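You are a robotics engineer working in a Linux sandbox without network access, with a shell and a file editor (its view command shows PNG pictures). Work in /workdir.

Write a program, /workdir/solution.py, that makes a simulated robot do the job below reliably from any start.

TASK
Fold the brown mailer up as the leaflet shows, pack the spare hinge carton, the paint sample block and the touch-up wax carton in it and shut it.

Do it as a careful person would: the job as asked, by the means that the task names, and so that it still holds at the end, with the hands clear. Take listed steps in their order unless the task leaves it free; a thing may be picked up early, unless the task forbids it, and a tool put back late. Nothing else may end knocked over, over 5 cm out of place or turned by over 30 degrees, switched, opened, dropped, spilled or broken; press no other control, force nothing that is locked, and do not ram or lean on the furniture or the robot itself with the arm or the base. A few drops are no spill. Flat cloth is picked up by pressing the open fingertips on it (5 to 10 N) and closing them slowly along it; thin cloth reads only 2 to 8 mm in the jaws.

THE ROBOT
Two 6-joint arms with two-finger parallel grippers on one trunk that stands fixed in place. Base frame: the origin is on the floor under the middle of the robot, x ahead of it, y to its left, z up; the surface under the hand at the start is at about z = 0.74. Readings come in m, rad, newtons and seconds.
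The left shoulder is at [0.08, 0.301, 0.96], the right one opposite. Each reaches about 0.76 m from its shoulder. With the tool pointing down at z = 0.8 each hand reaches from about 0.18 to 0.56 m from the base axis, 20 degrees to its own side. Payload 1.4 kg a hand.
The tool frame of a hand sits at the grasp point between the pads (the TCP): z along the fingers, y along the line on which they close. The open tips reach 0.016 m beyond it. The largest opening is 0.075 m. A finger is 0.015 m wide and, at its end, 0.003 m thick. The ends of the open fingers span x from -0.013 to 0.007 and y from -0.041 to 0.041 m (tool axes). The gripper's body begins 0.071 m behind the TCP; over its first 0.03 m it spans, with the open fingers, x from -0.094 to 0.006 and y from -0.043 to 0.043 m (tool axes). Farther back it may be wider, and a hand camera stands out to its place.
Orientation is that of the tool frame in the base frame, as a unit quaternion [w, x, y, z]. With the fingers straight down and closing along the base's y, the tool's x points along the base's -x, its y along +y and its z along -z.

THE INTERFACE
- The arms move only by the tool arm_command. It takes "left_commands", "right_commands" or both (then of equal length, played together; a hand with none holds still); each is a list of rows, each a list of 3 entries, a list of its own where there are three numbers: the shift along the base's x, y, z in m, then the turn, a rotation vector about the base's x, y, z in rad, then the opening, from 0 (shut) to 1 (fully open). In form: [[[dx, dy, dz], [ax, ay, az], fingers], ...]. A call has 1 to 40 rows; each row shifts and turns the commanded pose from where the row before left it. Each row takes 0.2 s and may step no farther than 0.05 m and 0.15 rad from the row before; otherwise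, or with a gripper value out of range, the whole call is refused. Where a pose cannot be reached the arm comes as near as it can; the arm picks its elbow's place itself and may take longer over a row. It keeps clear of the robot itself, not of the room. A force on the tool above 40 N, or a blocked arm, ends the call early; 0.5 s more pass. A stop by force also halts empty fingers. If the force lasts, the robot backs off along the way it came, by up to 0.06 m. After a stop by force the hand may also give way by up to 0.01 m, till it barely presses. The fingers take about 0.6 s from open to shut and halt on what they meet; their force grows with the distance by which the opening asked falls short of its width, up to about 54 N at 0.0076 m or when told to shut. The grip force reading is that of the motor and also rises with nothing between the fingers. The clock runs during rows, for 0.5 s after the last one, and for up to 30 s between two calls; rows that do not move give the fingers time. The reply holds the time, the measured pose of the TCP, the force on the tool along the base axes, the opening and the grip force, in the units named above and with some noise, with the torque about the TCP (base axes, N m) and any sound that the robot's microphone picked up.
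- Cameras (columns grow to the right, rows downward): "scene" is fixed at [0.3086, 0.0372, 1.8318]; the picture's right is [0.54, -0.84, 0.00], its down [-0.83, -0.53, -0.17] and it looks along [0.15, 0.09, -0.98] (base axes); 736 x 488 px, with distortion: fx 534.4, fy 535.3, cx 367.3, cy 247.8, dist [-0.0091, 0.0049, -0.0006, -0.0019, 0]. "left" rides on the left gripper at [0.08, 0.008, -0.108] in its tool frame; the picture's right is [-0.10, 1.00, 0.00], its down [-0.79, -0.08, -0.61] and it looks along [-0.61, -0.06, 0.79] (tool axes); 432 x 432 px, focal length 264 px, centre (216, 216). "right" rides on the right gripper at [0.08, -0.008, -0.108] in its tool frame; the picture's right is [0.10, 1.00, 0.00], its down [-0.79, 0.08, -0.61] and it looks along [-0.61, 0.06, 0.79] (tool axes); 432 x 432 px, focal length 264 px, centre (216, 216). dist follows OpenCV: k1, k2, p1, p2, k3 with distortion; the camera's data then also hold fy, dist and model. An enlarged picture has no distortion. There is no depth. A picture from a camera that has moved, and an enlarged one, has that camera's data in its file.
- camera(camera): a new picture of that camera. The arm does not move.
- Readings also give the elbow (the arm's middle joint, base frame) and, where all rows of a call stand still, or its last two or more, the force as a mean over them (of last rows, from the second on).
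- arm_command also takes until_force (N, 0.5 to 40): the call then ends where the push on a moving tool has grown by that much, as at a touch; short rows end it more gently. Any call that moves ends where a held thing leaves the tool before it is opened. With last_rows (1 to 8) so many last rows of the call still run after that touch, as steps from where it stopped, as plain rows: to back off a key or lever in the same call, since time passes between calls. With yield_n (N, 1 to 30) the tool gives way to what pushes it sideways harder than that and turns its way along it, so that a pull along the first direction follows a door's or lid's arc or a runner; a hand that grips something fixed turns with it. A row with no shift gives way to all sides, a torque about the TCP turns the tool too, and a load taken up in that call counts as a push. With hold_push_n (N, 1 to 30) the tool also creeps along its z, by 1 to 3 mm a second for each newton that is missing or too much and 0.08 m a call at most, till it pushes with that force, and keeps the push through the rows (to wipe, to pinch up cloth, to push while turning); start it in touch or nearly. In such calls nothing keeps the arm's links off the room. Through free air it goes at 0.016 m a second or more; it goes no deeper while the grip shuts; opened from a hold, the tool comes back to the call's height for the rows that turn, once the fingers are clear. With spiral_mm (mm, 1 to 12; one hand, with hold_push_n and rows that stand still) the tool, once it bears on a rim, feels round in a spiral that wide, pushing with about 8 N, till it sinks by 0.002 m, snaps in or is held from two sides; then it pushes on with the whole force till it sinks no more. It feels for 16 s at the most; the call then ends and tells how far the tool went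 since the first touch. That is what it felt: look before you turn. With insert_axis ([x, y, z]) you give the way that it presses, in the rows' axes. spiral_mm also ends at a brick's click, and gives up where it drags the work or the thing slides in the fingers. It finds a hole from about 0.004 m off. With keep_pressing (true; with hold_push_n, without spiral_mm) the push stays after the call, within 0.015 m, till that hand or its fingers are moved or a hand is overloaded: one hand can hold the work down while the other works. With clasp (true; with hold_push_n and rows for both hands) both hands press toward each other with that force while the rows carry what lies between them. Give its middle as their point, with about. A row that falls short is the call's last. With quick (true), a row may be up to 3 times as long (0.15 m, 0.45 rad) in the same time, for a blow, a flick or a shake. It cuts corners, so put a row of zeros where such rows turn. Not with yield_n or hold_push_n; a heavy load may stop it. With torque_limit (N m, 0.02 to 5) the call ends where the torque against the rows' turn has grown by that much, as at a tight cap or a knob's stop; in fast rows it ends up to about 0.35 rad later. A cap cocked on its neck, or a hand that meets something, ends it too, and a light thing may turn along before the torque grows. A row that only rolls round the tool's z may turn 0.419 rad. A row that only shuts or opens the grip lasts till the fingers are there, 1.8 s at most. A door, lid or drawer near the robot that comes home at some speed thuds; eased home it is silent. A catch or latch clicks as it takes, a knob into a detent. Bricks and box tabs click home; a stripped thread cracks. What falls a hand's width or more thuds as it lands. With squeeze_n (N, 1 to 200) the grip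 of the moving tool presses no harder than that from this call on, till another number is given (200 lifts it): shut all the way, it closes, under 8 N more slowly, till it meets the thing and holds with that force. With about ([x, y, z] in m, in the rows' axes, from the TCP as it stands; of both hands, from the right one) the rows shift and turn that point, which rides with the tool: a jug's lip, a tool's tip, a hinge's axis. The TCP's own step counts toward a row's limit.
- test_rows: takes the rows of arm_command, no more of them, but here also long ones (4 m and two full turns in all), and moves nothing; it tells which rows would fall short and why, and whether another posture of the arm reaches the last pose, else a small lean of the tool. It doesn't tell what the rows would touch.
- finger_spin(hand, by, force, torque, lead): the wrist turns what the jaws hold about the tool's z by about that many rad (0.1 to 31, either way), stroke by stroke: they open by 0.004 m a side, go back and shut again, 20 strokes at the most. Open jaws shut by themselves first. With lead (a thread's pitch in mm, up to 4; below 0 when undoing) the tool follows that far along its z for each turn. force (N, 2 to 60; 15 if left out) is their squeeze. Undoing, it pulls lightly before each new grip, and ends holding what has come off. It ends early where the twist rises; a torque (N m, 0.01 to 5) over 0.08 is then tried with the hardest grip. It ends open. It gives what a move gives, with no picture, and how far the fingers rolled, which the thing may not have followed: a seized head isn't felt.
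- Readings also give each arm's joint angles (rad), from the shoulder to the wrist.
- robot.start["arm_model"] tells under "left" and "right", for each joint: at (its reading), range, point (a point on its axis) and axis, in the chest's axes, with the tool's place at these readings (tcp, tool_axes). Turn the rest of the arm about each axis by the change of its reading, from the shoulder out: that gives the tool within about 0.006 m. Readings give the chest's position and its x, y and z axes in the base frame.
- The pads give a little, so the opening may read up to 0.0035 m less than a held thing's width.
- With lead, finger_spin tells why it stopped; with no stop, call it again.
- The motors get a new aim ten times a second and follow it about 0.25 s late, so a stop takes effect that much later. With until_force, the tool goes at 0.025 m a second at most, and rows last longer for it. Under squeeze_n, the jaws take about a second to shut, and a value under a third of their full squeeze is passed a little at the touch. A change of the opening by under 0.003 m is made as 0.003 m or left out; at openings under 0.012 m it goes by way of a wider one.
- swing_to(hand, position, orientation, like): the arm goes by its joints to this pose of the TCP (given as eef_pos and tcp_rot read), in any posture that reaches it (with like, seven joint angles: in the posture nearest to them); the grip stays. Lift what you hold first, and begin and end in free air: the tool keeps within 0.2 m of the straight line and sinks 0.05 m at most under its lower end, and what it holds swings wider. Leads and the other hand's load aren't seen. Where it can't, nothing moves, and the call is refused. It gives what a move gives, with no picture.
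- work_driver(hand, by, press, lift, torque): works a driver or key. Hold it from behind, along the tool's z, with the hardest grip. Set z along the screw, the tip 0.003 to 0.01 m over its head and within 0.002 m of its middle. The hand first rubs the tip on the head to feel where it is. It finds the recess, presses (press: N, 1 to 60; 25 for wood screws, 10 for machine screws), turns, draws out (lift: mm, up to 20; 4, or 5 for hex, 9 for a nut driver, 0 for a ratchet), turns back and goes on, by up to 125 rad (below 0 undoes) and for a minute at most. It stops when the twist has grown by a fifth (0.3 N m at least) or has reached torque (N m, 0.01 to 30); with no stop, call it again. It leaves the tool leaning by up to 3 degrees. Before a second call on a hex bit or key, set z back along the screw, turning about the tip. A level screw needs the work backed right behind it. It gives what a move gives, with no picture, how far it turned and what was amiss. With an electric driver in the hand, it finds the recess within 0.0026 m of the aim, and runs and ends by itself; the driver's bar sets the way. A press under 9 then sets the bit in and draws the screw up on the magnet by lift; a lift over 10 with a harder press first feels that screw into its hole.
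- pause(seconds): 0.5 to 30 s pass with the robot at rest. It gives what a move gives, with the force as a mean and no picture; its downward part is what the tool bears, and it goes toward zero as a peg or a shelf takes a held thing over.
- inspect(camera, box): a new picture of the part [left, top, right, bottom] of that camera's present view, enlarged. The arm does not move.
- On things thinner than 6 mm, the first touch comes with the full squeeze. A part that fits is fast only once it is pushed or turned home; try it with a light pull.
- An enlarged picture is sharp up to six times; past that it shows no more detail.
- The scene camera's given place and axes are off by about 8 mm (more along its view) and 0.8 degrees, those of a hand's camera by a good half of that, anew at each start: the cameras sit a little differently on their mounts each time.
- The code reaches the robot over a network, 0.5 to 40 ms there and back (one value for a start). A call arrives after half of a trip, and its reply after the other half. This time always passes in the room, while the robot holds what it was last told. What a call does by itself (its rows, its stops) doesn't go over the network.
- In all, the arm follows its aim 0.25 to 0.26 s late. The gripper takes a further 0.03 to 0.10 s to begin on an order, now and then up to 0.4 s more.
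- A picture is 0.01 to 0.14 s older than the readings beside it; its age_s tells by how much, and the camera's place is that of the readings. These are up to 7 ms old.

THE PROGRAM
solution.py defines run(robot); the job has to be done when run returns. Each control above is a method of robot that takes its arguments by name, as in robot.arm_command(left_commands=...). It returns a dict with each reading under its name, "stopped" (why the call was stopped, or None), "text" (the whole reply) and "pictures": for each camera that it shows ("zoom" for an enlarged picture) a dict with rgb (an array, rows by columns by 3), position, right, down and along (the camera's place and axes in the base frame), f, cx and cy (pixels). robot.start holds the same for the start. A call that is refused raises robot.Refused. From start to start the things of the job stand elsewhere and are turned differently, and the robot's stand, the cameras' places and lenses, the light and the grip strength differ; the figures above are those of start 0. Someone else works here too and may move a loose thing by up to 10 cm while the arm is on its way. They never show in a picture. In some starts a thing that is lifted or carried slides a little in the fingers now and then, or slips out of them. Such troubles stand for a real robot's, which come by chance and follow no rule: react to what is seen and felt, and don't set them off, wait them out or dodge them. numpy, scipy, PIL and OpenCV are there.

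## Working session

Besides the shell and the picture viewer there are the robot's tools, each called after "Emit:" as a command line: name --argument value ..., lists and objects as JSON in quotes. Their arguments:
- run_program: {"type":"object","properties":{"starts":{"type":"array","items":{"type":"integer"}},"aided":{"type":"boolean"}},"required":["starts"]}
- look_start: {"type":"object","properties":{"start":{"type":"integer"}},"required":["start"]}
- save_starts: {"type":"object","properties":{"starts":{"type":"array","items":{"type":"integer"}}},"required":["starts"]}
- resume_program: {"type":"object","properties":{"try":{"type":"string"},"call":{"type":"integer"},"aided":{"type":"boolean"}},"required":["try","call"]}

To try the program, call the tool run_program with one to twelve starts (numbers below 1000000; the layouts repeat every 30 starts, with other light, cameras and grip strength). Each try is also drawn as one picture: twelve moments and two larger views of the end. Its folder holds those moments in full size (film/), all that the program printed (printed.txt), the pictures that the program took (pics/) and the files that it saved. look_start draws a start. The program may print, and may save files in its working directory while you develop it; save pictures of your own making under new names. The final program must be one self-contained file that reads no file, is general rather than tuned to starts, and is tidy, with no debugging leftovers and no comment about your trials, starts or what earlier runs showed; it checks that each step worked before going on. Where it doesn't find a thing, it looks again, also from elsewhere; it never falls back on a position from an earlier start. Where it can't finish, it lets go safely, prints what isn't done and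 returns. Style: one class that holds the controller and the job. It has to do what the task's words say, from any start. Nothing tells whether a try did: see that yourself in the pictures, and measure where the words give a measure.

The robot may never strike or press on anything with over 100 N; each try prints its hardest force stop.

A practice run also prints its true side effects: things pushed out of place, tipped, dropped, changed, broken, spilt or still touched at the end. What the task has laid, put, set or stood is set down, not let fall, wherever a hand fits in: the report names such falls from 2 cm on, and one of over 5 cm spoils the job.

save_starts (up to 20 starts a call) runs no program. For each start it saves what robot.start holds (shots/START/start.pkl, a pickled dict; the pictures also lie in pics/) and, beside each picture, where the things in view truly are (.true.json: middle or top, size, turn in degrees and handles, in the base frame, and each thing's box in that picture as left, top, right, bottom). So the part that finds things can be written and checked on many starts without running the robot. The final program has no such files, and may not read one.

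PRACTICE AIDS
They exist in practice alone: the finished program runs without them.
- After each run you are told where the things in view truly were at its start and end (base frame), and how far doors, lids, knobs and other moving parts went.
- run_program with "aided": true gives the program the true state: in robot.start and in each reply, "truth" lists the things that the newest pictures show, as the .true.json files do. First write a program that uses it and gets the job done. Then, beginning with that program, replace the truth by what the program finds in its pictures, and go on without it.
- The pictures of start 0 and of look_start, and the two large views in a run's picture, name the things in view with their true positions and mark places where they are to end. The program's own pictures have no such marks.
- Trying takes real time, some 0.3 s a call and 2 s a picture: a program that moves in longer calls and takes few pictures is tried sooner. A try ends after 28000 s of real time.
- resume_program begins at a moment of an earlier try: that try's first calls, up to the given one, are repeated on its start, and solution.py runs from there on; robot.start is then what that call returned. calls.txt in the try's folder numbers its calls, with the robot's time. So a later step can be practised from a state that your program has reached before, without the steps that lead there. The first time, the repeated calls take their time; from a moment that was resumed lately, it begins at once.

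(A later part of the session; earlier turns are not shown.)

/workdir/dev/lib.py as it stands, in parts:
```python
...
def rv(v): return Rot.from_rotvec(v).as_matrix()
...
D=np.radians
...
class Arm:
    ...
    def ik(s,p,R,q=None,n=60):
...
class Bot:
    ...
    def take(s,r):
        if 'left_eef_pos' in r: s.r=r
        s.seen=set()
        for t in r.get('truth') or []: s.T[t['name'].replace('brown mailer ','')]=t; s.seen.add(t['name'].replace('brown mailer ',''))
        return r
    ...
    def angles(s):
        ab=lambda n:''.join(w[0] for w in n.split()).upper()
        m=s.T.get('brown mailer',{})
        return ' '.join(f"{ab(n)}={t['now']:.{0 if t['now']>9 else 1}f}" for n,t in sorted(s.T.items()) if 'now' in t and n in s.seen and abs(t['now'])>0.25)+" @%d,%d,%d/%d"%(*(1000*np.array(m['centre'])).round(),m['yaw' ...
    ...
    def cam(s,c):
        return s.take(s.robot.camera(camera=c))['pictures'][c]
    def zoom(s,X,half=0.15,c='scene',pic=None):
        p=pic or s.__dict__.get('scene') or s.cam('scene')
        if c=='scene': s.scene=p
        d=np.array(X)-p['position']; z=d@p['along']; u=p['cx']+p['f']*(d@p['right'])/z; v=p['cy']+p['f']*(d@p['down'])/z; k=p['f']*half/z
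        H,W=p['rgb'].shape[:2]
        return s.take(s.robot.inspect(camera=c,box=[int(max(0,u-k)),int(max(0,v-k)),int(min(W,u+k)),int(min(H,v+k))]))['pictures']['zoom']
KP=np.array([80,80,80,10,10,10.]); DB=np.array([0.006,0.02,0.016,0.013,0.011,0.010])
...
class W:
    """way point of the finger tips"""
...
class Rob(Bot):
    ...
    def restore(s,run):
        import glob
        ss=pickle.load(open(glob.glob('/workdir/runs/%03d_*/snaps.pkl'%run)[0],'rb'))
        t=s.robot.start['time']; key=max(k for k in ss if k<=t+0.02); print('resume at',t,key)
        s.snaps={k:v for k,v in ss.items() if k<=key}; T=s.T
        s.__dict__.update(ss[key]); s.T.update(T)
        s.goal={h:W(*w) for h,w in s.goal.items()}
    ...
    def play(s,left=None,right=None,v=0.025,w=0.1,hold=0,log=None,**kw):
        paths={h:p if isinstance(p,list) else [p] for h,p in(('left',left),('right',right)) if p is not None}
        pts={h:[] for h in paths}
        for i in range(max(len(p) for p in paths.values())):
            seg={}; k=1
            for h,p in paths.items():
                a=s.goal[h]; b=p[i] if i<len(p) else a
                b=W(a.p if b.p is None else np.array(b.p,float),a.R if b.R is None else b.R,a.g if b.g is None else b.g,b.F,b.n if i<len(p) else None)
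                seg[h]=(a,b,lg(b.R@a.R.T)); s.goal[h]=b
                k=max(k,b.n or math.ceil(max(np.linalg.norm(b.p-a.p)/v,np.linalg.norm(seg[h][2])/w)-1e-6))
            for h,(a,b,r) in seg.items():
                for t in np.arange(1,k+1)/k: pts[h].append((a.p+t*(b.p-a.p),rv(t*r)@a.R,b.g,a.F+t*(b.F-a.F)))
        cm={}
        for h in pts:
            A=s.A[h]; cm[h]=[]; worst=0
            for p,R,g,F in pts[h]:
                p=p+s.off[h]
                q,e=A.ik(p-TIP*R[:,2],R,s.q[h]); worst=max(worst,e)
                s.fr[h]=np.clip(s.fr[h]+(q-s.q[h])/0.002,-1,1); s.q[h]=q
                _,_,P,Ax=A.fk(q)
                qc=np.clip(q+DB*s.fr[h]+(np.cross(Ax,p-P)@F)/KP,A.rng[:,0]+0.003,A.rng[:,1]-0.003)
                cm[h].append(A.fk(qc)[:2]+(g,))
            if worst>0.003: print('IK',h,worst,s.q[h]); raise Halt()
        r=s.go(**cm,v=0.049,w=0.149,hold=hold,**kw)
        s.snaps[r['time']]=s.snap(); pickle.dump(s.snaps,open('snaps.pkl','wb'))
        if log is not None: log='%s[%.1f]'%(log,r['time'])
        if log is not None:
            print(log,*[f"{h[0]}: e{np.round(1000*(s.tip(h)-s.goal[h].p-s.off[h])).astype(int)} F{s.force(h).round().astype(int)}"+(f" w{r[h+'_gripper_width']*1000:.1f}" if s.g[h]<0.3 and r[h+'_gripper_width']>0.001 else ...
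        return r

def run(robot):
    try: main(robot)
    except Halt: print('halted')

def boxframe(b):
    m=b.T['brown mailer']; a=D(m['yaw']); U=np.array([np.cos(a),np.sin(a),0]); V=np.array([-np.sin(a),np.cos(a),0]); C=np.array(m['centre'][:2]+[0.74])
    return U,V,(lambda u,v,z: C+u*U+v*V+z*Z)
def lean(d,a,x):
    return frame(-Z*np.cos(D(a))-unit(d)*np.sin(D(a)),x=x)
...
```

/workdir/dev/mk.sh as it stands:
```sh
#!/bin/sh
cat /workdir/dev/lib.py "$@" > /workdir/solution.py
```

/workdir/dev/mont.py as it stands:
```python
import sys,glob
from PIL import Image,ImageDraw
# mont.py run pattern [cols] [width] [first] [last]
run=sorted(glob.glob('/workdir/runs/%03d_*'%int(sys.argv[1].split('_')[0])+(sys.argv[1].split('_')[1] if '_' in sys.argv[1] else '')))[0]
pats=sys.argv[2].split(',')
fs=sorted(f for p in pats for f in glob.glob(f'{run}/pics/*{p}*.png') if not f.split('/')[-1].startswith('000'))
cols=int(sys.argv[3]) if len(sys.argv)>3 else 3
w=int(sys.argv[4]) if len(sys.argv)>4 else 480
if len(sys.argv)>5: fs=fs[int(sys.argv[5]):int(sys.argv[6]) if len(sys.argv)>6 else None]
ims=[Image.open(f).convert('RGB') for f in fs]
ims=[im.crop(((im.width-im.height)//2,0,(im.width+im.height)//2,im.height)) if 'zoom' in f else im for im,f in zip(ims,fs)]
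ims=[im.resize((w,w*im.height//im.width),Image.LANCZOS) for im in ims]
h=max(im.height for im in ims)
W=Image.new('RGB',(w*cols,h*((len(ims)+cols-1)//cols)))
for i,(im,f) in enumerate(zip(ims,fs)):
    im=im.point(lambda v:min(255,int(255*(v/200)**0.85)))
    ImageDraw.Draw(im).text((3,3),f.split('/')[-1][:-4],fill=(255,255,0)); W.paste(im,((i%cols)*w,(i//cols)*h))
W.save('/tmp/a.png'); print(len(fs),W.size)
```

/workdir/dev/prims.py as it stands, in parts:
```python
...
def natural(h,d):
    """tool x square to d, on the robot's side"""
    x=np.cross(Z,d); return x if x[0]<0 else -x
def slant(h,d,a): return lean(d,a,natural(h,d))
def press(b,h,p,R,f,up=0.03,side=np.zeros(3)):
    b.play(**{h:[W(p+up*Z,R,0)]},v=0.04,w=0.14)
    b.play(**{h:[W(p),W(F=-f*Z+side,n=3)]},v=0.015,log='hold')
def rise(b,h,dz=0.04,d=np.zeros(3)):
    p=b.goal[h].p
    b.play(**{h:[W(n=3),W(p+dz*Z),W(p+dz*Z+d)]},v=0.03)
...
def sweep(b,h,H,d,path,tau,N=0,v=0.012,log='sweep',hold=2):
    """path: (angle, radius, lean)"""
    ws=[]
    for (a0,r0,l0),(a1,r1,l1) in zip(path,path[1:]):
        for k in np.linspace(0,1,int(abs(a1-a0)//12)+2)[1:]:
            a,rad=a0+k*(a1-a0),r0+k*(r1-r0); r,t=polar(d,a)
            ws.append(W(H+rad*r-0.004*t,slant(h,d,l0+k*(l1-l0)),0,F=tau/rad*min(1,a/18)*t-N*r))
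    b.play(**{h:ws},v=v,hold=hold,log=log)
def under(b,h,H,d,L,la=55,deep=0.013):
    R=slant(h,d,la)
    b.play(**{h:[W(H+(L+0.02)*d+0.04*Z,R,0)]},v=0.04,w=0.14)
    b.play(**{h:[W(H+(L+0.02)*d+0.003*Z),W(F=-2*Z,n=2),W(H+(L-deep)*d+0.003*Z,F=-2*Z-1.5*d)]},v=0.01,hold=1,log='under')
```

Emit:
resume_program --try "037_start16" --call 12 --aided true

```text
start 16: the program ran to its end; ended at 66 s after 21 calls; force stops 0; side effects: spares is still touched; spares front is still touched; picture: runs/038_start16/film.png
truly, at the start (base frame, m): brown mailer middle [0.429, -0.071, 0.741], turned 0.0 degrees; spare hinge carton middle [0.408, 0.501, 0.75], turned -63.0 degrees; brown mailer inside top [0.429, -0.067, 0.743], turned 0.0 degrees; paint sample block middle [0.252, 0.528, 0.748], turned -93.0 degrees; touch-up wax carton middle [0.399, -0.301, 0.749], turned 15.0 degrees; brown mailer left wall top middle [0.257, -0.071, 0.741], turned to 0.0 degrees (shut 90.0, open 0.0); brown mailer left outer wall middle [0.293, -0.071, 0.741], turned to 0.0 degrees (shut 90.0, open 0.0); brown mailer left inner wall middle [0.222, -0.071, 0.741], turned to 0.0 degrees (shut 90.0, open 0.0); brown mailer left back ear middle [0.301, 0.021, 0.741], turned to 0.0 degrees (shut 90.0, open 0.0); brown mailer left front ear middle [0.302, -0.164, 0.741], turned to -0.0 degrees (shut 90.0, open 0.0); brown mailer back wall middle [0.429, 0.023, 0.741], turned to -0.0 degrees (shut 90.0, open 0.0); brown mailer left lid wing middle [0.312, 0.116, 0.741], turned to 0.0 degrees (shut 90.0, open 0.0); brown mailer front wall middle [0.429, -0.165, 0.741], turned to 0.0 degrees (shut 90.0, open 0.0); brown mailer lid middle [0.429, 0.115, 0.741], turned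 to -0.0 degrees (shut 90.0, open 0.0); brown mailer right outer wall middle [0.565, -0.071, 0.741], turned to 0.0 degrees (shut 90.0, open 0.0); brown mailer right back ear middle [0.556, 0.022, 0.741], turned to 0.0 degrees (shut 90.0, open 0.0)
truly, at the end (base frame, m): brown mailer middle [0.428, -0.07, 0.741], turned 0.0 degrees; spare hinge carton middle [0.408, 0.501, 0.75], turned -63.0 degrees; brown mailer inside top [0.428, -0.066, 0.743], turned 0.0 degrees; paint sample block middle [0.252, 0.528, 0.748], turned -93.0 degrees; touch-up wax carton middle [0.396, -0.288, 0.749], turned 23.0 degrees; brown mailer front wall middle [0.428, -0.113, 0.768], turned to 125.2 degrees (shut 90.0, open 0.0); brown mailer back wall middle [0.428, 0.023, 0.748], turned to 11.4 degrees (shut 90.0, open 0.0); brown mailer left front ear middle [0.301, -0.114, 0.767], turned to -0.1 degrees (shut 90.0, open 0.0); brown mailer right front ear middle [0.555, -0.114, 0.767], turned to -0.0 degrees (shut 90.0, open 0.0); brown mailer left back ear middle [0.301, 0.022, 0.748], turned to 0.0 degrees (shut 90.0, open 0.0); brown mailer lid middle [0.428, 0.109, 0.781], turned to 15.1 degrees (shut 90.0, open 0.0); brown mailer right back ear middle [0.556, 0.022, 0.748], turned to 0.0 degrees (shut 90.0, open 0.0); brown mailer left outer wall middle [0.292, -0.07, 0.742], turned to 0.7 degrees (shut 90.0, open 0.0); brown mailer right outer wall middle [0.564, -0.07, 0.742], turned to 0.6 degrees (shut 90.0, open 0.0); brown mailer left wall top middle [0.256, -0.07, 0.742], turned to -0.0 degrees (shut 90.0, open 0.0); brown mailer left lid wing middle [0.312, 0.11, 0.781], turned to -0.0 degrees (shut 90.0, open 0.0)
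truly, parts that move: brown mailer left wall top turns from 90 (shut) to 0 (open) degrees: 0 at the start, 0 to 0 on the way, -0 at the end; brown mailer left outer wall turns from 90 (shut) to 0 (open) degrees: 0 at the start, 0 to 2.1 on the way, 0.7 at the end; brown mailer left inner wall turns from 90 (shut) to 0 (open) degrees: 0 at the start, 0 to 0 on the way, -0 at the end; brown mailer left back ear turns from 90 (shut) to 0 (open) degrees: 0 at the start, 0 to 0 on the way, 0 at the end; brown mailer left front ear turns from 90 (shut) to 0 (open) degrees: -0 at the start, -0.1 to -0 on the way, -0.1 at the end; brown mailer back wall turns from 90 (shut) to 0 (open) degrees: -0 at the start, -0 to 34.6 on the way, 11.4 at the end; brown mailer left lid wing turns from 90 (shut) to 0 (open) degrees: 0 at the start, 0 to 0 on the way, -0 at the end; brown mailer front wall turns from 90 (shut) to 0 (open) degrees: 0 at the start, 0 to 125.2 on the way, 125.2 at the end
resume at 31.3 31.3
sweep[35.8] l: e[-1  0 -1] F[ 2  3 -1] BW=16 L=39 TF=1.3 @429,-71,741/0
sweep[37.9] l: e[-1 -2 -1] F[ 4  3 -2] BW=35 L=39 TF=1.3 @429,-71,741/0
off[43.5] l: e[-2  2 -1] F[-6  2 -2] BW=11 L=17 TF=1.3 @429,-71,741/0
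hold[49.4] l: e[-4  5 -3] F[1 1 8] BW=11 L=16 TF=1.3 @429,-70,753/0 t11
BW=11 L=16 TF=1.3 @429,-70,753/0 t11
under[53.3] r: e[-5 -1 -7] F[ 3 -2  0] BW=11 L=16 TF=1.3 @429,-70,753/0 t11
hold[57.4] l: e[-5  4 -6] F[ 1  0 18] BW=10 FW=7.8 LOW=0.6 L=15 ROW=0.8 @428,-70,743/0 t1
sweep[60.0] r: e[-3 -2  4] F[  3 -10  -3] BW=12 FW=16 LOW=2.1 L=15 ROW=2.1 @428,-69,754/0 t12
sweep[62.5] r: e[-6  7  0] F[ 3 -5 -2] BW=11 FW=83 LOW=0.7 L=15 ROW=0.7 @428,-70,742/0
sweep[64.7] r: e[-9  6  2] F[-1 -4  4] BW=11 FW=103 LOW=0.7 L=15 ROW=0.7 @428,-70,741/0
sweep[66.4] r: e[-11  11   3] F[-1 -1  8] BW=11 FW=125 LOW=0.7 L=15 ROW=0.6 @428,-70,741/0
```

```bash
cd /workdir; python3 dev/mont.py 38 right,zoom 4 400; ls runs/038*/pics/*.png runs/038*/film
```

```text
4 (1600, 400)
runs/038_start16/pics/027_scene.png
runs/038_start16/pics/028_right.png
runs/038_start16/pics/035_right.png
runs/038_start16/pics/042_right.png
runs/038_start16/pics/043_scene.png
runs/038_start16/pics/044_zoom.png

runs/038_start16/film:
00_0s.png
01_6s.png
02_13s.png
03_27s.png
04_36s.png
05_43s.png
06_49s.png
07_49s.png
08_55s.png
09_66s.png
10_66s.png
11_66s.png
```

View /tmp/a.png

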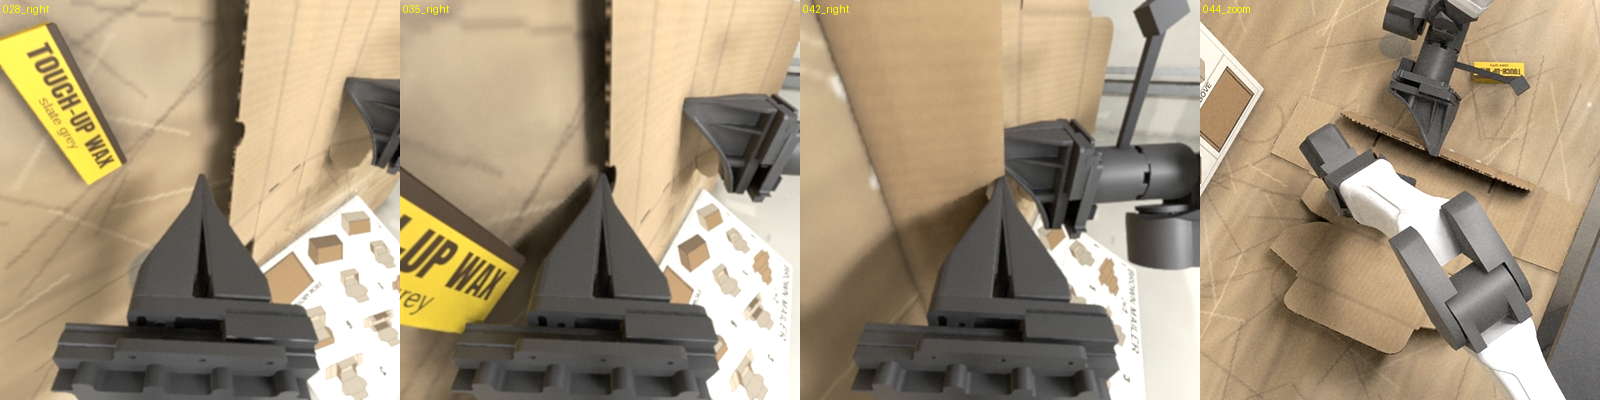

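View /workdir/runs/038_start16/film.png

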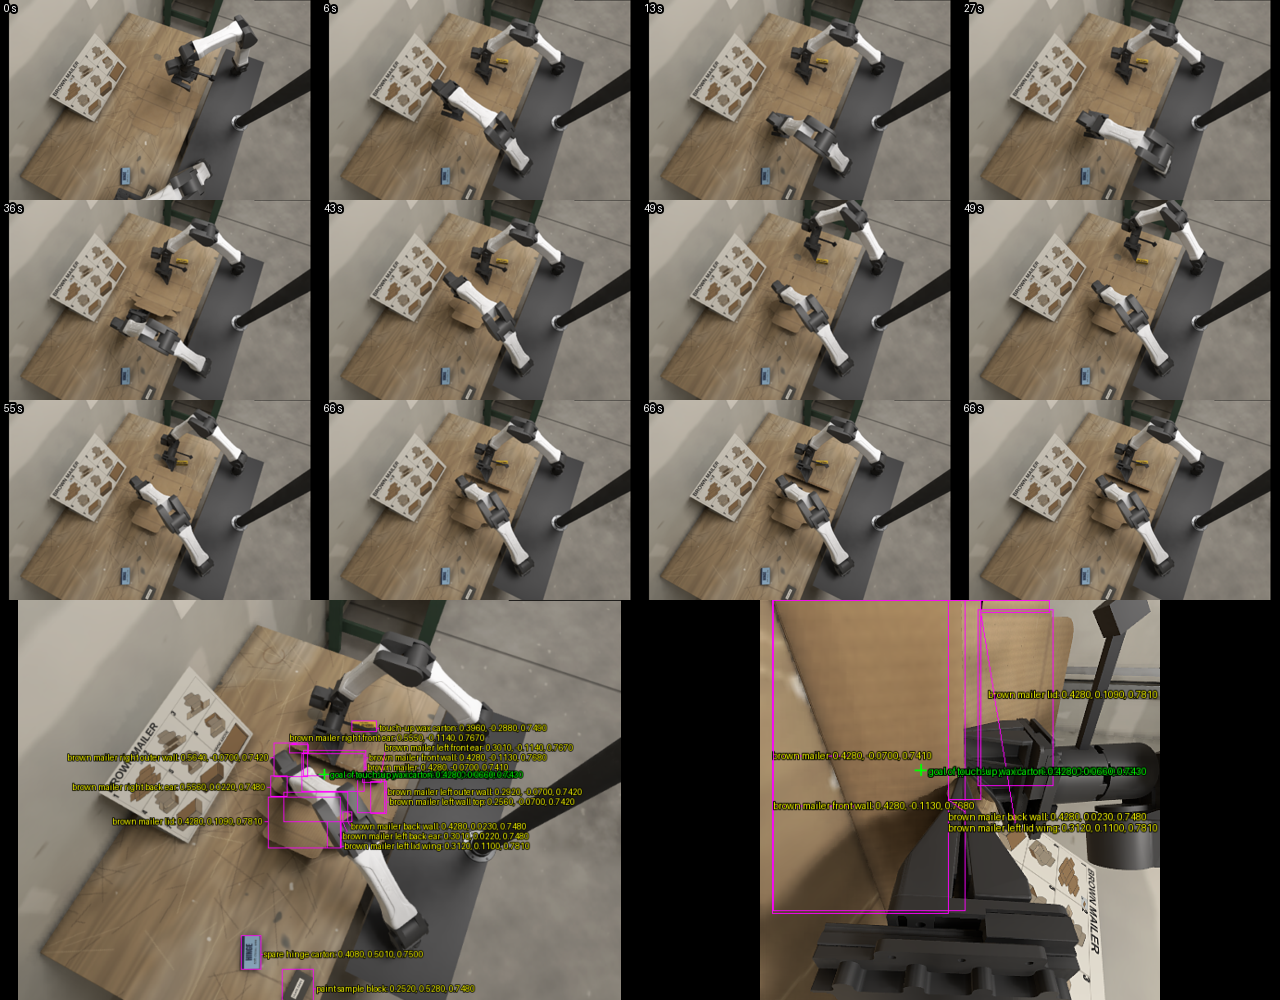

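```bash
cd /workdir; cat > dev/g4.py <<'E'
def main(robot):
    b=Rob(robot); b.restore(37); U,V,P=boxframe(b); L,F='left','right'
    HB=P(0,0.0615,0.0015)
    sweep(b,L,HB,V,[(2,0.228,55),(22,0.225,76),(22,0.13,78)],0.15)
    sweep(b,L,HB,V,[(22,0.13,78),(46,0.13,72)],0.33)
    p=b.goal[L].p
    b.play(left=[W(P(0,0.22,0.055),slant(L,V,76)),W(P(0,0.33,0.05)),W(P(0,0.33,0.15),slant(L,V,15)),W(P(0,0.13,0.14))],v=0.03,log='off')
    rise(b,F,0.05,-0.16*V)
    press(b,L,P(0,0.10,0.003),slant(L,V,15),5,up=0.05)
    u0=-0.035
    under(b,F,P(u0,-0.0615,0),-V,0.0645)
    rise(b,L,0.04)
    press(b,L,P(u0,0.005,0.003),slant(L,V,28),22)
    U,V,P=boxframe(b)
    H=P(u0,-0.0615,0.0015)
    sweep(b,F,H,-V,[(5,0.052,55),(45,0.052,55)],0.33,2,v=0.008)
    sweep(b,F,H,-V,[(45,0.052,55),(90,0.05,55)],0.33,0,v=0.008)
    sweep(b,F,H,-V,[(90,0.05,55),(120,0.05,60)],0.33,0,v=0.008)
    sweep(b,F,H,-V,[(120,0.05,60),(143,0.05,65)],0.45,0,v=0.008)
    b.cam('right')
    rise(b,L,0.04); 
    b.play(left=[W(P(0,0.13,0.14)),W(P(0,0.33,0.15)),W(P(0,0.33,0.05),slant(L,V,76))],v=0.03,log='round')
    U,V,P=boxframe(b); HB=P(u0,0.0615,0.0015)
    sweep(b,L,HB,V,[(10,0.26,76),(22,0.13,78)],0.1)
    sweep(b,L,HB,V,[(22,0.13,78),(90,0.13,60)],0.33)
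    sweep(b,L,HB,V,[(90,0.13,60),(120,0.13,50)],0.33)
    sweep(b,L,HB,V,[(120,0.13,50),(148,0.13,40)],0.35)
    b.zoom(P(0,0.0,0),0.3)
E
sh dev/mk.sh dev/prims.py dev/g4.py
```

```text
(no output)
```

Emit:
resume_program --try "037_start16" --call 12 --aided true

```text
start 16: the program ran to its end; ended at 38 s after 2 calls; force stops 0; side effects: spares is still touched; spares lid is still touched; picture: runs/039_start16/film.png
truly, at the start (base frame, m): brown mailer middle [0.429, -0.071, 0.741], turned 0.0 degrees; spare hinge carton middle [0.408, 0.501, 0.75], turned -63.0 degrees; brown mailer inside top [0.429, -0.067, 0.743], turned 0.0 degrees; paint sample block middle [0.252, 0.528, 0.748], turned -93.0 degrees; touch-up wax carton middle [0.399, -0.301, 0.749], turned 15.0 degrees; brown mailer left wall top middle [0.257, -0.071, 0.741], turned to 0.0 degrees (shut 90.0, open 0.0); brown mailer left outer wall middle [0.293, -0.071, 0.741], turned to 0.0 degrees (shut 90.0, open 0.0); brown mailer left inner wall middle [0.222, -0.071, 0.741], turned to 0.0 degrees (shut 90.0, open 0.0); brown mailer left back ear middle [0.301, 0.021, 0.741], turned to 0.0 degrees (shut 90.0, open 0.0); brown mailer left front ear middle [0.302, -0.164, 0.741], turned to -0.0 degrees (shut 90.0, open 0.0); brown mailer back wall middle [0.429, 0.023, 0.741], turned to -0.0 degrees (shut 90.0, open 0.0); brown mailer left lid wing middle [0.312, 0.116, 0.741], turned to 0.0 degrees (shut 90.0, open 0.0); brown mailer front wall middle [0.429, -0.165, 0.741], turned to 0.0 degrees (shut 90.0, open 0.0); brown mailer lid middle [0.429, 0.115, 0.741], turned to -0.0 degrees (shut 90.0, open 0.0); brown mailer right outer wall middle [0.565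, -0.071, 0.741], turned to 0.0 degrees (shut 90.0, open 0.0); brown mailer right back ear middle [0.556, 0.022, 0.741], turned to 0.0 degrees (shut 90.0, open 0.0)
truly, at the end (base frame, m): brown mailer middle [0.429, -0.073, 0.741], turned 0.0 degrees; spare hinge carton middle [0.408, 0.501, 0.75], turned -63.0 degrees; brown mailer inside top [0.429, -0.069, 0.743], turned 0.0 degrees; paint sample block middle [0.252, 0.528, 0.748], turned -93.0 degrees; touch-up wax carton middle [0.399, -0.301, 0.749], turned 15.0 degrees; brown mailer lid middle [0.43, 0.077, 0.824], turned to 28.1 degrees (shut 90.0, open 0.0); brown mailer tuck flap middle [0.43, 0.125, 0.899], turned to -1.4 degrees (shut 90.0, open 0.0); brown mailer front wall middle [0.429, -0.167, 0.742], turned to 0.0 degrees (shut 90.0, open 0.0); brown mailer left lid wing middle [0.314, 0.078, 0.825], turned to -0.0 degrees (shut 90.0, open 0.0); brown mailer back wall middle [0.43, 0.017, 0.758], turned to 29.6 degrees (shut 90.0, open 0.0); brown mailer right lid wing middle [0.546, 0.077, 0.825], turned to -0.0 degrees (shut 90.0, open 0.0); brown mailer left front ear middle [0.302, -0.165, 0.742], turned to 0.0 degrees (shut 90.0, open 0.0); brown mailer left outer wall middle [0.293, -0.073, 0.742], turned to 0.0 degrees (shut 90.0, open 0.0); brown mailer right front ear middle [0.557, -0.166, 0.742], turned to 0.0 degrees (shut 90.0, open 0.0); brown mailer right outer wall middle [0.565, -0.074, 0.742], turned to 0.0 degrees (shut 90.0, open 0.0); brown mailer left wall top middle [0.258, -0.073, 0.742], turned to 0.0 degrees (shut 90.0, open 0.0)
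truly, parts that move: brown mailer left wall top turns from 90 (shut) to 0 (open) degrees: 0 at the start, 0 to 0 on the way, 0 at the end; brown mailer left outer wall turns from 90 (shut) to 0 (open) degrees: 0 at the start, 0 to 0 on the way, 0 at the end; brown mailer left inner wall turns from 90 (shut) to 0 (open) degrees: 0 at the start, 0 to 0 on the way, 0 at the end; brown mailer left back ear turns from 90 (shut) to 0 (open) degrees: 0 at the start, 0 to 0 on the way, 0 at the end; brown mailer left front ear turns from 90 (shut) to 0 (open) degrees: -0 at the start, -0 to -0 on the way, 0 at the end; brown mailer back wall turns from 90 (shut) to 0 (open) degrees: -0 at the start, -0 to 29.6 on the way, 29.6 at the end; brown mailer left lid wing turns from 90 (shut) to 0 (open) degrees: 0 at the start, 0 to 0 on the way, -0 at the end; brown mailer front wall turns from 90 (shut) to 0 (open) degrees: 0 at the start, 0 to 0 on the way, 0 at the end
resume at 31.3 31.3
sweep[35.4] l: e[-2  3  0] F[ 2  6 -2] BW=8.5 L=26 TF=-1.4 @429,-73,741/0
sweep[37.5] l: e[-2 -2  0] F[ 3  3 -3] BW=30 L=28 TF=-1.4 @429,-73,741/0
IK left 0.03691986782648756 [0.4389 0.7342 1.1814 1.1126 1.3343 0.4525]
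halted
```

```bash
cd /workdir; cat > dev/dry.py <<'E'
"""dry.py [start]: runs solution.py on a fake robot (kinematics only)"""
import sys,pickle,json,numpy as np,os,io,contextlib
sys.path.insert(0,'/workdir'); os.makedirs('/tmp/dry',exist_ok=True); os.chdir('/tmp/dry')
import solution as S
from scipy.spatial.transform import Rotation as Rot
st=int(sys.argv[1]) if len(sys.argv)>1 else 16
class Fake:
    Refused=RuntimeError
    def __init__(s):
        s.start=pickle.load(open(f'/workdir/shots/{st}/start.pkl','rb'))
        s.start['truth']=json.load(open(f'/workdir/shots/{st}/pics/000_scene.true.json'))['things']
        s.start['time']=float(sys.argv[2]) if len(sys.argv)>2 else 0
        s.r=dict(s.start); s.r.pop('truth')
    def arm_command(s,**kw):
        s.r=dict(s.r)
        for h in('left','right'):
            rows=kw.get(h+'_commands')
            if not rows: continue
            n=len(rows)
            b=S.BOT; g=b.goal[h]
            s.r[h+'_eef_pos']=list(g.p-0.016*g.R[:,2]); q=Rot.from_matrix(g.R).as_quat(); s.r[h+'_tcp_rot']=[q[3],*q[:3]]
        s.r['time']+=0.2*n+0.5
        return s.r
    def camera(s,camera): return dict(s.r,pictures={camera:s.start['pictures'][camera]})
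    def inspect(s,camera,box): return dict(s.r,pictures={'zoom':s.start['pictures'][camera]})
    def pause(s,seconds): return s.r
o=S.Rob.__init__
def init(s,r): o(s,r); S.BOT=s
S.Rob.__init__=init
buf=io.StringIO()
with contextlib.redirect_stdout(buf): S.run(Fake())
L=buf.getvalue().splitlines(); print(len(L),'lines;',*[l for l in L if l.startswith(('IK','halt'))],'| last:',[l[:12] for l in L[-4:]])
E
python3 - <<'E'
s=open('/workdir/dev/lib.py').read()
s=s.replace("q,e=A.ik(p-TIP*R[:,2],R,s.q[h]); worst=max(worst,e)","q,e=A.ik(p-TIP*R[:,2],R,s.q[h])\n                if e>worst: worst=e; bad=(q,p,R[:,2])")
s=s.replace("print('IK',h,worst,s.q[h])","print('IK',log,h,round(worst,3),*bad)")
open('/workdir/dev/lib.py','w').write(s)
E
sh dev/mk.sh dev/prims.py dev/g4.py; python3 dev/dry.py 16 31.3
```

```text
5 lines; IK off left 0.037 [-0.318   1.3672  0.9937  1.5359  0.3983 -0.9341] [0.429 0.259 0.79 ] [ 0.     -0.9703 -0.2419] halted | last: ['sweep[35.4] ', 'sweep[37.5] ', 'IK off left ', 'halted']
```

```bash
cd /workdir; python3 - <<'E'
s=open('/workdir/dev/lib.py').read()
s=s.replace("""                qc=np.clip(q+DB*s.fr[h]+(np.cross(Ax,p-P)@F)/KP,A.rng[:,0]+0.003,A.rng[:,1]-0.003)
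""","""                qc=q+DB*s.fr[h]+(np.cross(Ax,p-P)@F)/KP
                mg=np.minimum(qc-A.rng[:,0],A.rng[:,1]-qc); tight=min(tight,(round(mg.min(),2),int(mg.argmin())))
                qc=np.clip(qc,A.rng[:,0]+0.003,A.rng[:,1]-0.003)
""").replace("cm[h]=[]; worst=0","cm[h]=[]; worst=0; tight=(9,0)").replace("            if worst>0.003:","            if tight[0]<0.06: print('IKtight',log,h,*tight)\n            if worst>0.003:")
open('/workdir/dev/lib.py','w').write(s)
s=open('/workdir/dev/prims.py').read()
s=s.replace("def slant(h,d,a): return lean(d,a,natural(h,d))","""def slant(h,d,a,psi=None):
    x=natural(h,d); psi=np.clip(a-55,0,20) if psi is None else psi
    return rv(np.cross(d,x)*D(psi))@lean(d,a,x)""")
open('/workdir/dev/prims.py','w').write(s)
E
sh dev/mk.sh dev/prims.py dev/g4.py; python3 dev/dry.py 16 31.3
```

```text
16 lines; | last: ['sweep[76.3] ', 'sweep[80.8] ', 'sweep[82.9] ', 'sweep[85.0] ']
```

Emit:
resume_program --try "037_start16" --call 12 --aided true

```text
start 16: the program ran to its end; ended at 86 s after 24 calls; force stops 0; side effects: spares front is still touched; spares lid is still touched; spares flap is still touched; picture: runs/040_start16/film.png
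truly, at the start (base frame, m): brown mailer middle [0.429, -0.071, 0.741], turned 0.0 degrees; spare hinge carton middle [0.408, 0.501, 0.75], turned -63.0 degrees; brown mailer inside top [0.429, -0.067, 0.743], turned 0.0 degrees; paint sample block middle [0.252, 0.528, 0.748], turned -93.0 degrees; touch-up wax carton middle [0.399, -0.301, 0.749], turned 15.0 degrees; brown mailer left wall top middle [0.257, -0.071, 0.741], turned to 0.0 degrees (shut 90.0, open 0.0); brown mailer left outer wall middle [0.293, -0.071, 0.741], turned to 0.0 degrees (shut 90.0, open 0.0); brown mailer left inner wall middle [0.222, -0.071, 0.741], turned to 0.0 degrees (shut 90.0, open 0.0); brown mailer left back ear middle [0.301, 0.021, 0.741], turned to 0.0 degrees (shut 90.0, open 0.0); brown mailer left front ear middle [0.302, -0.164, 0.741], turned to -0.0 degrees (shut 90.0, open 0.0); brown mailer back wall middle [0.429, 0.023, 0.741], turned to -0.0 degrees (shut 90.0, open 0.0); brown mailer left lid wing middle [0.312, 0.116, 0.741], turned to 0.0 degrees (shut 90.0, open 0.0); brown mailer front wall middle [0.429, -0.165, 0.741], turned to 0.0 degrees (shut 90.0, open 0.0); brown mailer lid middle [0.429, 0.115, 0.741], turned to -0.0 degrees (shut 90.0, open 0.0); brown mailer right outer wall middle [0.565, -0.071, 0.741], turned to 0.0 degrees (shut 90.0, open 0.0); brown mailer right back ear middle [0.556, 0.022, 0.741], turned to 0.0 degrees (shut 90.0, open 0.0)
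truly, at the end (base frame, m): brown mailer middle [0.428, -0.065, 0.741], turned 0.0 degrees; spare hinge carton middle [0.408, 0.501, 0.75], turned -63.0 degrees; brown mailer inside top [0.428, -0.061, 0.743], turned 0.0 degrees; paint sample block middle [0.252, 0.528, 0.748], turned -93.0 degrees; touch-up wax carton middle [0.398, -0.298, 0.749], turned 15.0 degrees; brown mailer lid middle [0.428, -0.101, 0.816], turned to 26.2 degrees (shut 90.0, open 0.0); brown mailer front wall middle [0.428, -0.105, 0.765], turned to 133.4 degrees (shut 90.0, open 0.0); brown mailer left lid wing middle [0.312, -0.102, 0.816], turned to -0.0 degrees (shut 90.0, open 0.0); brown mailer left front ear middle [0.301, -0.107, 0.765], turned to -1.2 degrees (shut 90.0, open 0.0); brown mailer tuck flap middle [0.429, -0.181, 0.852], turned to -1.2 degrees (shut 90.0, open 0.0); brown mailer back wall middle [0.428, -0.025, 0.767], turned to 129.9 degrees (shut 90.0, open 0.0); brown mailer left outer wall middle [0.292, -0.066, 0.742], turned to 0.3 degrees (shut 90.0, open 0.0); brown mailer left back ear middle [0.3, -0.025, 0.765], turned to 0.0 degrees (shut 90.0, open 0.0); brown mailer left wall top middle [0.256, -0.066, 0.742], turned to -0.0 degrees (shut 90.0, open 0.0); brown mailer right lid wing middle [0.544, -0.101, 0.816], turned to -0.0 degrees (shut 90.0, open 0.0); brown mailer right front ear middle [0.556, -0.105, 0.765], turned to -1.2 degrees (shut 90.0, open 0.0)
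truly, parts that move: brown mailer left wall top turns from 90 (shut) to 0 (open) degrees: 0 at the start, 0 to 0 on the way, -0 at the end; brown mailer left outer wall turns from 90 (shut) to 0 (open) degrees: 0 at the start, 0 to 1.5 on the way, 0.3 at the end; brown mailer left inner wall turns from 90 (shut) to 0 (open) degrees: 0 at the start, 0 to 0 on the way, 0 at the end; brown mailer left back ear turns from 90 (shut) to 0 (open) degrees: 0 at the start, 0 to 0 on the way, 0 at the end; brown mailer left front ear turns from 90 (shut) to 0 (open) degrees: -0 at the start, -5.1 to -0 on the way, -1.2 at the end; brown mailer back wall turns from 90 (shut) to 0 (open) degrees: -0 at the start, -0 to 129.9 on the way, 129.9 at the end; brown mailer left lid wing turns from 90 (shut) to 0 (open) degrees: 0 at the start, 0 to 0 on the way, -0 at the end; brown mailer front wall turns from 90 (shut) to 0 (open) degrees: 0 at the start, 0 to 137.6 on the way, 133.4 at the end
resume at 31.3 31.3
sweep[35.4] l: e[-2  1 -1] F[-2  3  1] BW=9 L=26 TF=1.1 @429,-71,741/0
sweep[37.5] l: e[ 1 -1  2] F[-1  2 -3] BW=31 L=28 TF=1.1 @429,-71,741/0
off[43.3] l: e[-2  2 -2] F[-5  2 -2] BW=10 L=13 TF=1.1 @429,-71,741/0
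hold[49.1] l: e[-4  5 -3] F[0 1 7] BW=8.9 L=12 TF=1.1 @429,-70,751/0 t9
under[53.1] r: e[-5 -1 -7] F[ 3 -2 -1] BW=8.9 L=12 TF=1.1 @429,-70,751/0 t9
hold[57.5] l: e[-7  6 -8] F[-1  2 23] BW=8.1 FW=14 LOW=0.5 L=12 @428,-71,741/0
sweep[60.0] r: e[-4  7 -1] F[ 3 -4 -6] BW=8.1 FW=51 LOW=0.5 L=12 @428,-71,741/0
sweep[62.5] r: e[-2  5 -1] F[ 4 -5 -3] BW=8.1 FW=86 LOW=0.5 L=12 @428,-71,741/0
sweep[64.7] r: e[-4  0 -9] F[ 1 -5  2] BW=8.1 FW=108 LOW=0.5 L=12 @428,-71,741/0
sweep[66.4] r: e[ -9   0 -10] F[ 1 -5  6] BW=8.1 FW=135 LFE=-1.3 L=12 RFE=-1.3 @428,-71,741/0
round[73.3] l: e[-6 -1 -6] F[0 0 1] BW=8.1 FW=134 LFE=-1.4 L=12 RFE=-1.4 TF=1.1 @428,-67,741/0
sweep[76.8] l: e[1 7 7] F[ 0 10  4] BW=12 FW=138 LFE=-3.6 L=22 RFE=-3.6 TF=-3.3 @430,-73,741/-1
sweep[81.4] l: e[ 0 -2  4] F[-4  3  1] BW=65 FW=137 LFE=-5.1 LOW=1.5 L=28 RFE=-5.1 TF=-1.2 @428,-66,749/0 t7
sweep[83.5] l: e[ 0 -4  5] F[-3  3  2] BW=101 FW=133 LFE=-1.2 LOW=0.7 L=28 RFE=-1.2 TF=-1.2 @428,-65,741/0
sweep[85.6] l: e[-1 -6  4] F[-4  3  2] BW=130 FW=133 LFE=-1.2 LOW=0.3 L=26 RFE=-1.2 TF=-1.2 @428,-65,741/0
```

```bash
cd /workdir
grep -n "" runs/040_start16/calls.txt | sed -n 20,30p; cat > dev/g5.py <<'E'
def main(robot):
    b=Rob(robot); b.restore(40); U,V,P=boxframe(b); L,F='left','right'; u0=-0.035
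    H=P(u0,-0.0615,0.0015)
    sweep(b,F,H,-V,[(90,0.05,55),(120,0.054,60),(143,0.054,65)],0.4,0,v=0.008)
    b.play(right=W(F=-13*Z+4*V,n=3),hold=2,log='down')
    rise(b,L,0.04); 
    b.play(left=[W(P(0,0.13,0.14)),W(P(0,0.33,0.15)),W(P(0,0.33,0.05),slant(L,V,76))],v=0.03,log='round')
    U,V,P=boxframe(b); HB=P(u0,0.0615,0.0015)
    sweep(b,L,HB,V,[(10,0.26,76),(25,0.2,78),(30,0.12,78)],0.1)
    sweep(b,L,HB,V,[(30,0.12,78),(75,0.10,70),(85,0.052,65)],0.3)
    sweep(b,L,HB,V,[(85,0.052,65),(115,0.052,50)],0.33)
    b.play(right=[W(n=3),W(P(u0,-0.06,0.06),slant(F,-V,70)),W(P(u0,-0.13,0.05)),W(P(u0,-0.24,0.08),slant(F,-V,55))],v=0.015,log='away')
    sweep(b,L,HB,V,[(115,0.052,50),(143,0.052,35)],0.4,v=0.008)
    b.play(left=W(F=-10*Z-3*V,n=3),hold=2,log='down')
    b.take(robot.pause(seconds=10))
    b.play(left=[W(n=3),W(P(u0,0.06,0.055),slant(L,V,50)),W(P(u0,0.13,0.06))],v=0.012,hold=2,log='away')
    b.cam('scene'); print(b.angles())
    b.zoom(P(0,0.0,0),0.3); b.cam('left'); b.cam('right')
E
sh dev/mk.sh dev/prims.py dev/g5.py; python3 dev/dry.py 16 62.5
```

```text
20:20 53.1 s arm_command
21:21 54.8 s arm_command
22:22 56.0 s arm_command
23:23 57.5 s arm_command
24:24 60.0 s arm_command
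25:25 62.5 s arm_command
26:26 64.7 s arm_command
27:27 66.4 s arm_command
28:28 66.4 s camera
29:29 68.2 s arm_command
30:30 73.3 s arm_command
12 lines; | last: ['sweep[90.0] ', 'down[91.5] l', 'away[95.0] l', ' @429,-71,74']
```

Emit:
resume_program --try "040_start16" --call 25 --aided true

```text
start 16: the program ran to its end; ended at 106 s after 17 calls; force stops 0; side effects: none; picture: runs/041_start16/film.png
truly, at the start (base frame, m): brown mailer middle [0.429, -0.071, 0.741], turned 0.0 degrees; spare hinge carton middle [0.408, 0.501, 0.75], turned -63.0 degrees; brown mailer inside top [0.429, -0.067, 0.743], turned 0.0 degrees; paint sample block middle [0.252, 0.528, 0.748], turned -93.0 degrees; touch-up wax carton middle [0.399, -0.301, 0.749], turned 15.0 degrees; brown mailer left wall top middle [0.257, -0.071, 0.741], turned to 0.0 degrees (shut 90.0, open 0.0); brown mailer left outer wall middle [0.293, -0.071, 0.741], turned to 0.0 degrees (shut 90.0, open 0.0); brown mailer left inner wall middle [0.222, -0.071, 0.741], turned to 0.0 degrees (shut 90.0, open 0.0); brown mailer left back ear middle [0.301, 0.021, 0.741], turned to 0.0 degrees (shut 90.0, open 0.0); brown mailer left front ear middle [0.302, -0.164, 0.741], turned to -0.0 degrees (shut 90.0, open 0.0); brown mailer back wall middle [0.429, 0.023, 0.741], turned to -0.0 degrees (shut 90.0, open 0.0); brown mailer left lid wing middle [0.312, 0.116, 0.741], turned to 0.0 degrees (shut 90.0, open 0.0); brown mailer front wall middle [0.429, -0.165, 0.741], turned to 0.0 degrees (shut 90.0, open 0.0); brown mailer lid middle [0.429, 0.115, 0.741], turned to -0.0 degrees (shut 90.0, open 0.0); brown mailer right outer wall middle [0.565, -0.071, 0.741],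 turned to 0.0 degrees (shut 90.0, open 0.0); brown mailer right back ear middle [0.556, 0.022, 0.741], turned to 0.0 degrees (shut 90.0, open 0.0)
truly, at the end (base frame, m): brown mailer middle [0.436, -0.063, 0.748], turned -12.0 degrees; spare hinge carton middle [0.408, 0.501, 0.75], turned -63.0 degrees; brown mailer inside top [0.437, -0.059, 0.749], turned -12.0 degrees; paint sample block middle [0.252, 0.528, 0.748], turned -93.0 degrees; touch-up wax carton middle [0.398, -0.298, 0.749], turned 15.0 degrees; brown mailer left lid wing middle [0.36, 0.142, 0.754], turned to -0.0 degrees (shut 90.0, open 0.0); brown mailer left back ear middle [0.33, 0.053, 0.742], turned to 0.2 degrees (shut 90.0, open 0.0); brown mailer back wall middle [0.455, 0.029, 0.742], turned to 5.7 degrees (shut 90.0, open 0.0); brown mailer lid middle [0.474, 0.118, 0.753], turned to 11.5 degrees (shut 90.0, open 0.0); brown mailer tuck flap middle [0.487, 0.183, 0.793], turned to 63.8 degrees (shut 90.0, open 0.0); brown mailer left outer wall middle [0.303, -0.035, 0.748], turned to 0.0 degrees (shut 90.0, open 0.0); brown mailer left wall top middle [0.268, -0.028, 0.748], turned to 0.0 degrees (shut 90.0, open 0.0); brown mailer left inner wall middle [0.234, -0.021, 0.748], turned to -0.0 degrees (shut 90.0, open 0.0); brown mailer left front ear middle [0.299, -0.1, 0.785], turned to -7.6 degrees (shut 90.0, open 0.0); brown mailer front wall middle [0.424, -0.122, 0.786], turned to 85.8 degrees (shut 90.0, open 0.0); brown mailer right lid wing middle [0.588, 0.095, 0.754], turned to -0.0 degrees (shut 90.0, open 0.0)
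truly, parts that move: brown mailer left wall top turns from 90 (shut) to 0 (open) degrees: 0 at the start, 0 to 0 on the way, 0 at the end; brown mailer left outer wall turns from 90 (shut) to 0 (open) degrees: 0 at the start, 0 to 0.5 on the way, 0 at the end; brown mailer left inner wall turns from 90 (shut) to 0 (open) degrees: 0 at the start, 0 to 0 on the way, -0 at the end; brown mailer left back ear turns from 90 (shut) to 0 (open) degrees: 0 at the start, 0 to 0.2 on the way, 0.2 at the end; brown mailer left front ear turns from 90 (shut) to 0 (open) degrees: -0 at the start, -21.1 to -0 on the way, -7.6 at the end; brown mailer back wall turns from 90 (shut) to 0 (open) degrees: -0 at the start, -0 to 31.1 on the way, 5.7 at the end; brown mailer left lid wing turns from 90 (shut) to 0 (open) degrees: 0 at the start, 0 to 0 on the way, -0 at the end; brown mailer front wall turns from 90 (shut) to 0 (open) degrees: 0 at the start, 0 to 144.7 on the way, 85.8 at the end
resume at 62.5 62.5
sweep[65.5] r: e[-11   1  -8] F[ 0 -3  5] BW=8.1 FW=135 LFE=-0.7 L=12 RFE=-0.7 @428,-71,741/0
down[67.0] r: e[-12   0 -13] F[ 1 -3 10] BW=8.1 FW=138 LFE=-5.2 L=12 RFE=-5.2 @428,-71,741/0
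round[73.9] l: e[-7  0 -5] F[1 0 2] BW=8.1 FW=140 LFE=-7.2 L=12 RFE=-7.2 TF=1.1 @428,-71,741/0
sweep[78.2] l: e[12 19  6] F[-3 16  6] FW=143 LFE=-13.3 L=18 RFE=-13.3 TF=0.8 @434,-85,741/-2
sweep[81.7] l: e[ -3 -12  13] F[-2  1  2] BW=5.0 FW=145 LFE=-21.1 L=12 RFE=-21.1 TF=64 @434,-82,741/-8
sweep[83.7] l: e[ -4 -12   4] F[-2  1  0] BW=5.0 FW=145 LFE=-20.2 L=12 RFE=-20.2 @434,-82,741/-8
away[88.2] r: e[7 2 0] F[-3  3  2] BW=5.7 FW=86 LFE=-7.6 L=12 @436,-63,748/-12 t6
sweep[90.3] l: e[ -7  -4 -13] F[-3  3  1] BW=5.7 FW=86 LFE=-7.6 L=12 RFE=-7.6 @436,-63,748/-12 t6
down[91.9] l: e[-10  10 -31] F[-2  1  1] BW=5.7 FW=86 LFE=-7.6 L=12 @436,-63,748/-12 t6
away[105.9] l: e[-2  2 -3] F[ 3 -1 -2] BW=5.7 FW=86 LFE=-7.6 L=12 TF=64 @436,-63,748/-12 t6
BW=5.7 FW=86 LFE=-7.6 L=12 TF=64 @436,-63,748/-12 t6
```

```bash
cd /workdir; python3 dev/mont.py 41 right,zoom,left 3 480
```

```text
3 (1440, 480)
```

View /tmp/a.png

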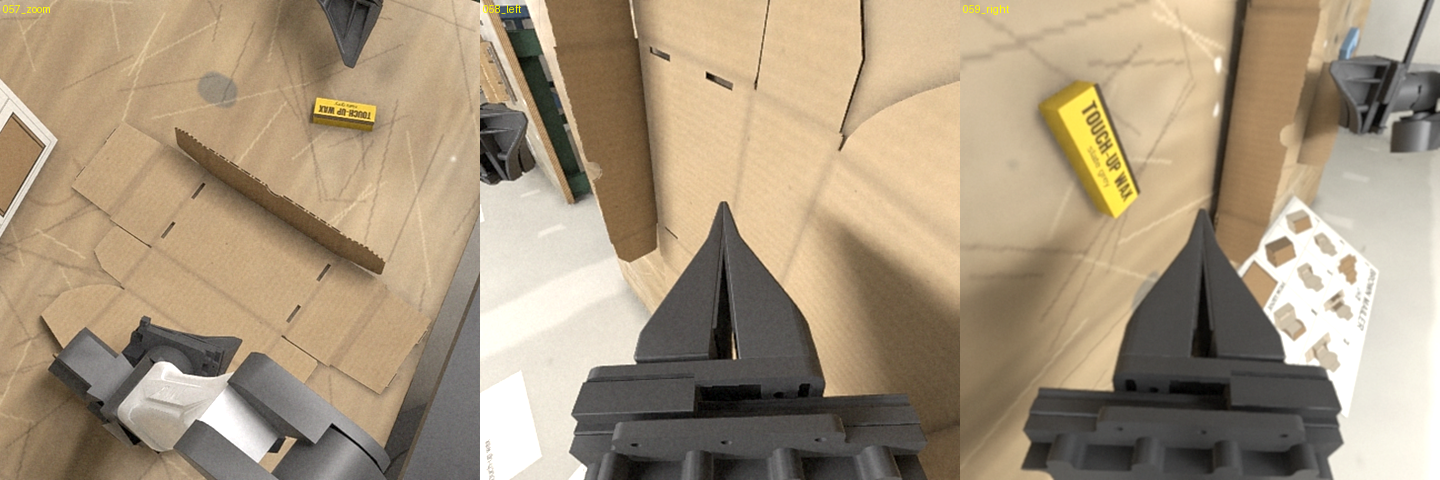

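```bash
cd /workdir; python3 - <<'E'
s=open('/workdir/dev/g5.py').read()
s=s.replace("b.restore(40)","b.restore(41)")
a=s.index("    H=P(u0"); e=s.index("    rise(b,L")
s=s[:a]+s[e:]
s=s.replace("W(P(0,0.33,0.05),slant(L,V,76))","W(P(u0,0.33,0.025),slant(L,V,62))")
s=s.replace("sweep(b,L,HB,V,[(10,0.26,76),(25,0.2,78),(30,0.12,78)],0.1)","b.play(left=W(P(u0,0.278,0.025)),v=0.012)\n    sweep(b,L,HB,V,[(7,0.219,62),(35,0.219,76)],0.15)\n    sweep(b,L,HB,V,[(35,0.219,76),(38,0.12,78)],0.2)").replace("[(30,0.12,78),(75","[(38,0.12,78),(75")
open('/workdir/dev/g5.py','w').write(s)
E
sh dev/mk.sh dev/prims.py dev/g5.py; python3 dev/dry.py 16 67.0; grep -n "" runs/041_start16/calls.txt | sed -n 25,29p
```

```text
11 lines; | last: ['sweep[92.1] ', 'down[93.6] l', 'away[97.1] l', ' @429,-71,74']
25:25 62.5 s arm_command
26:26 65.5 s arm_command
27:27 67.0 s arm_command
28:28 68.7 s arm_command
29:29 73.9 s arm_command
```

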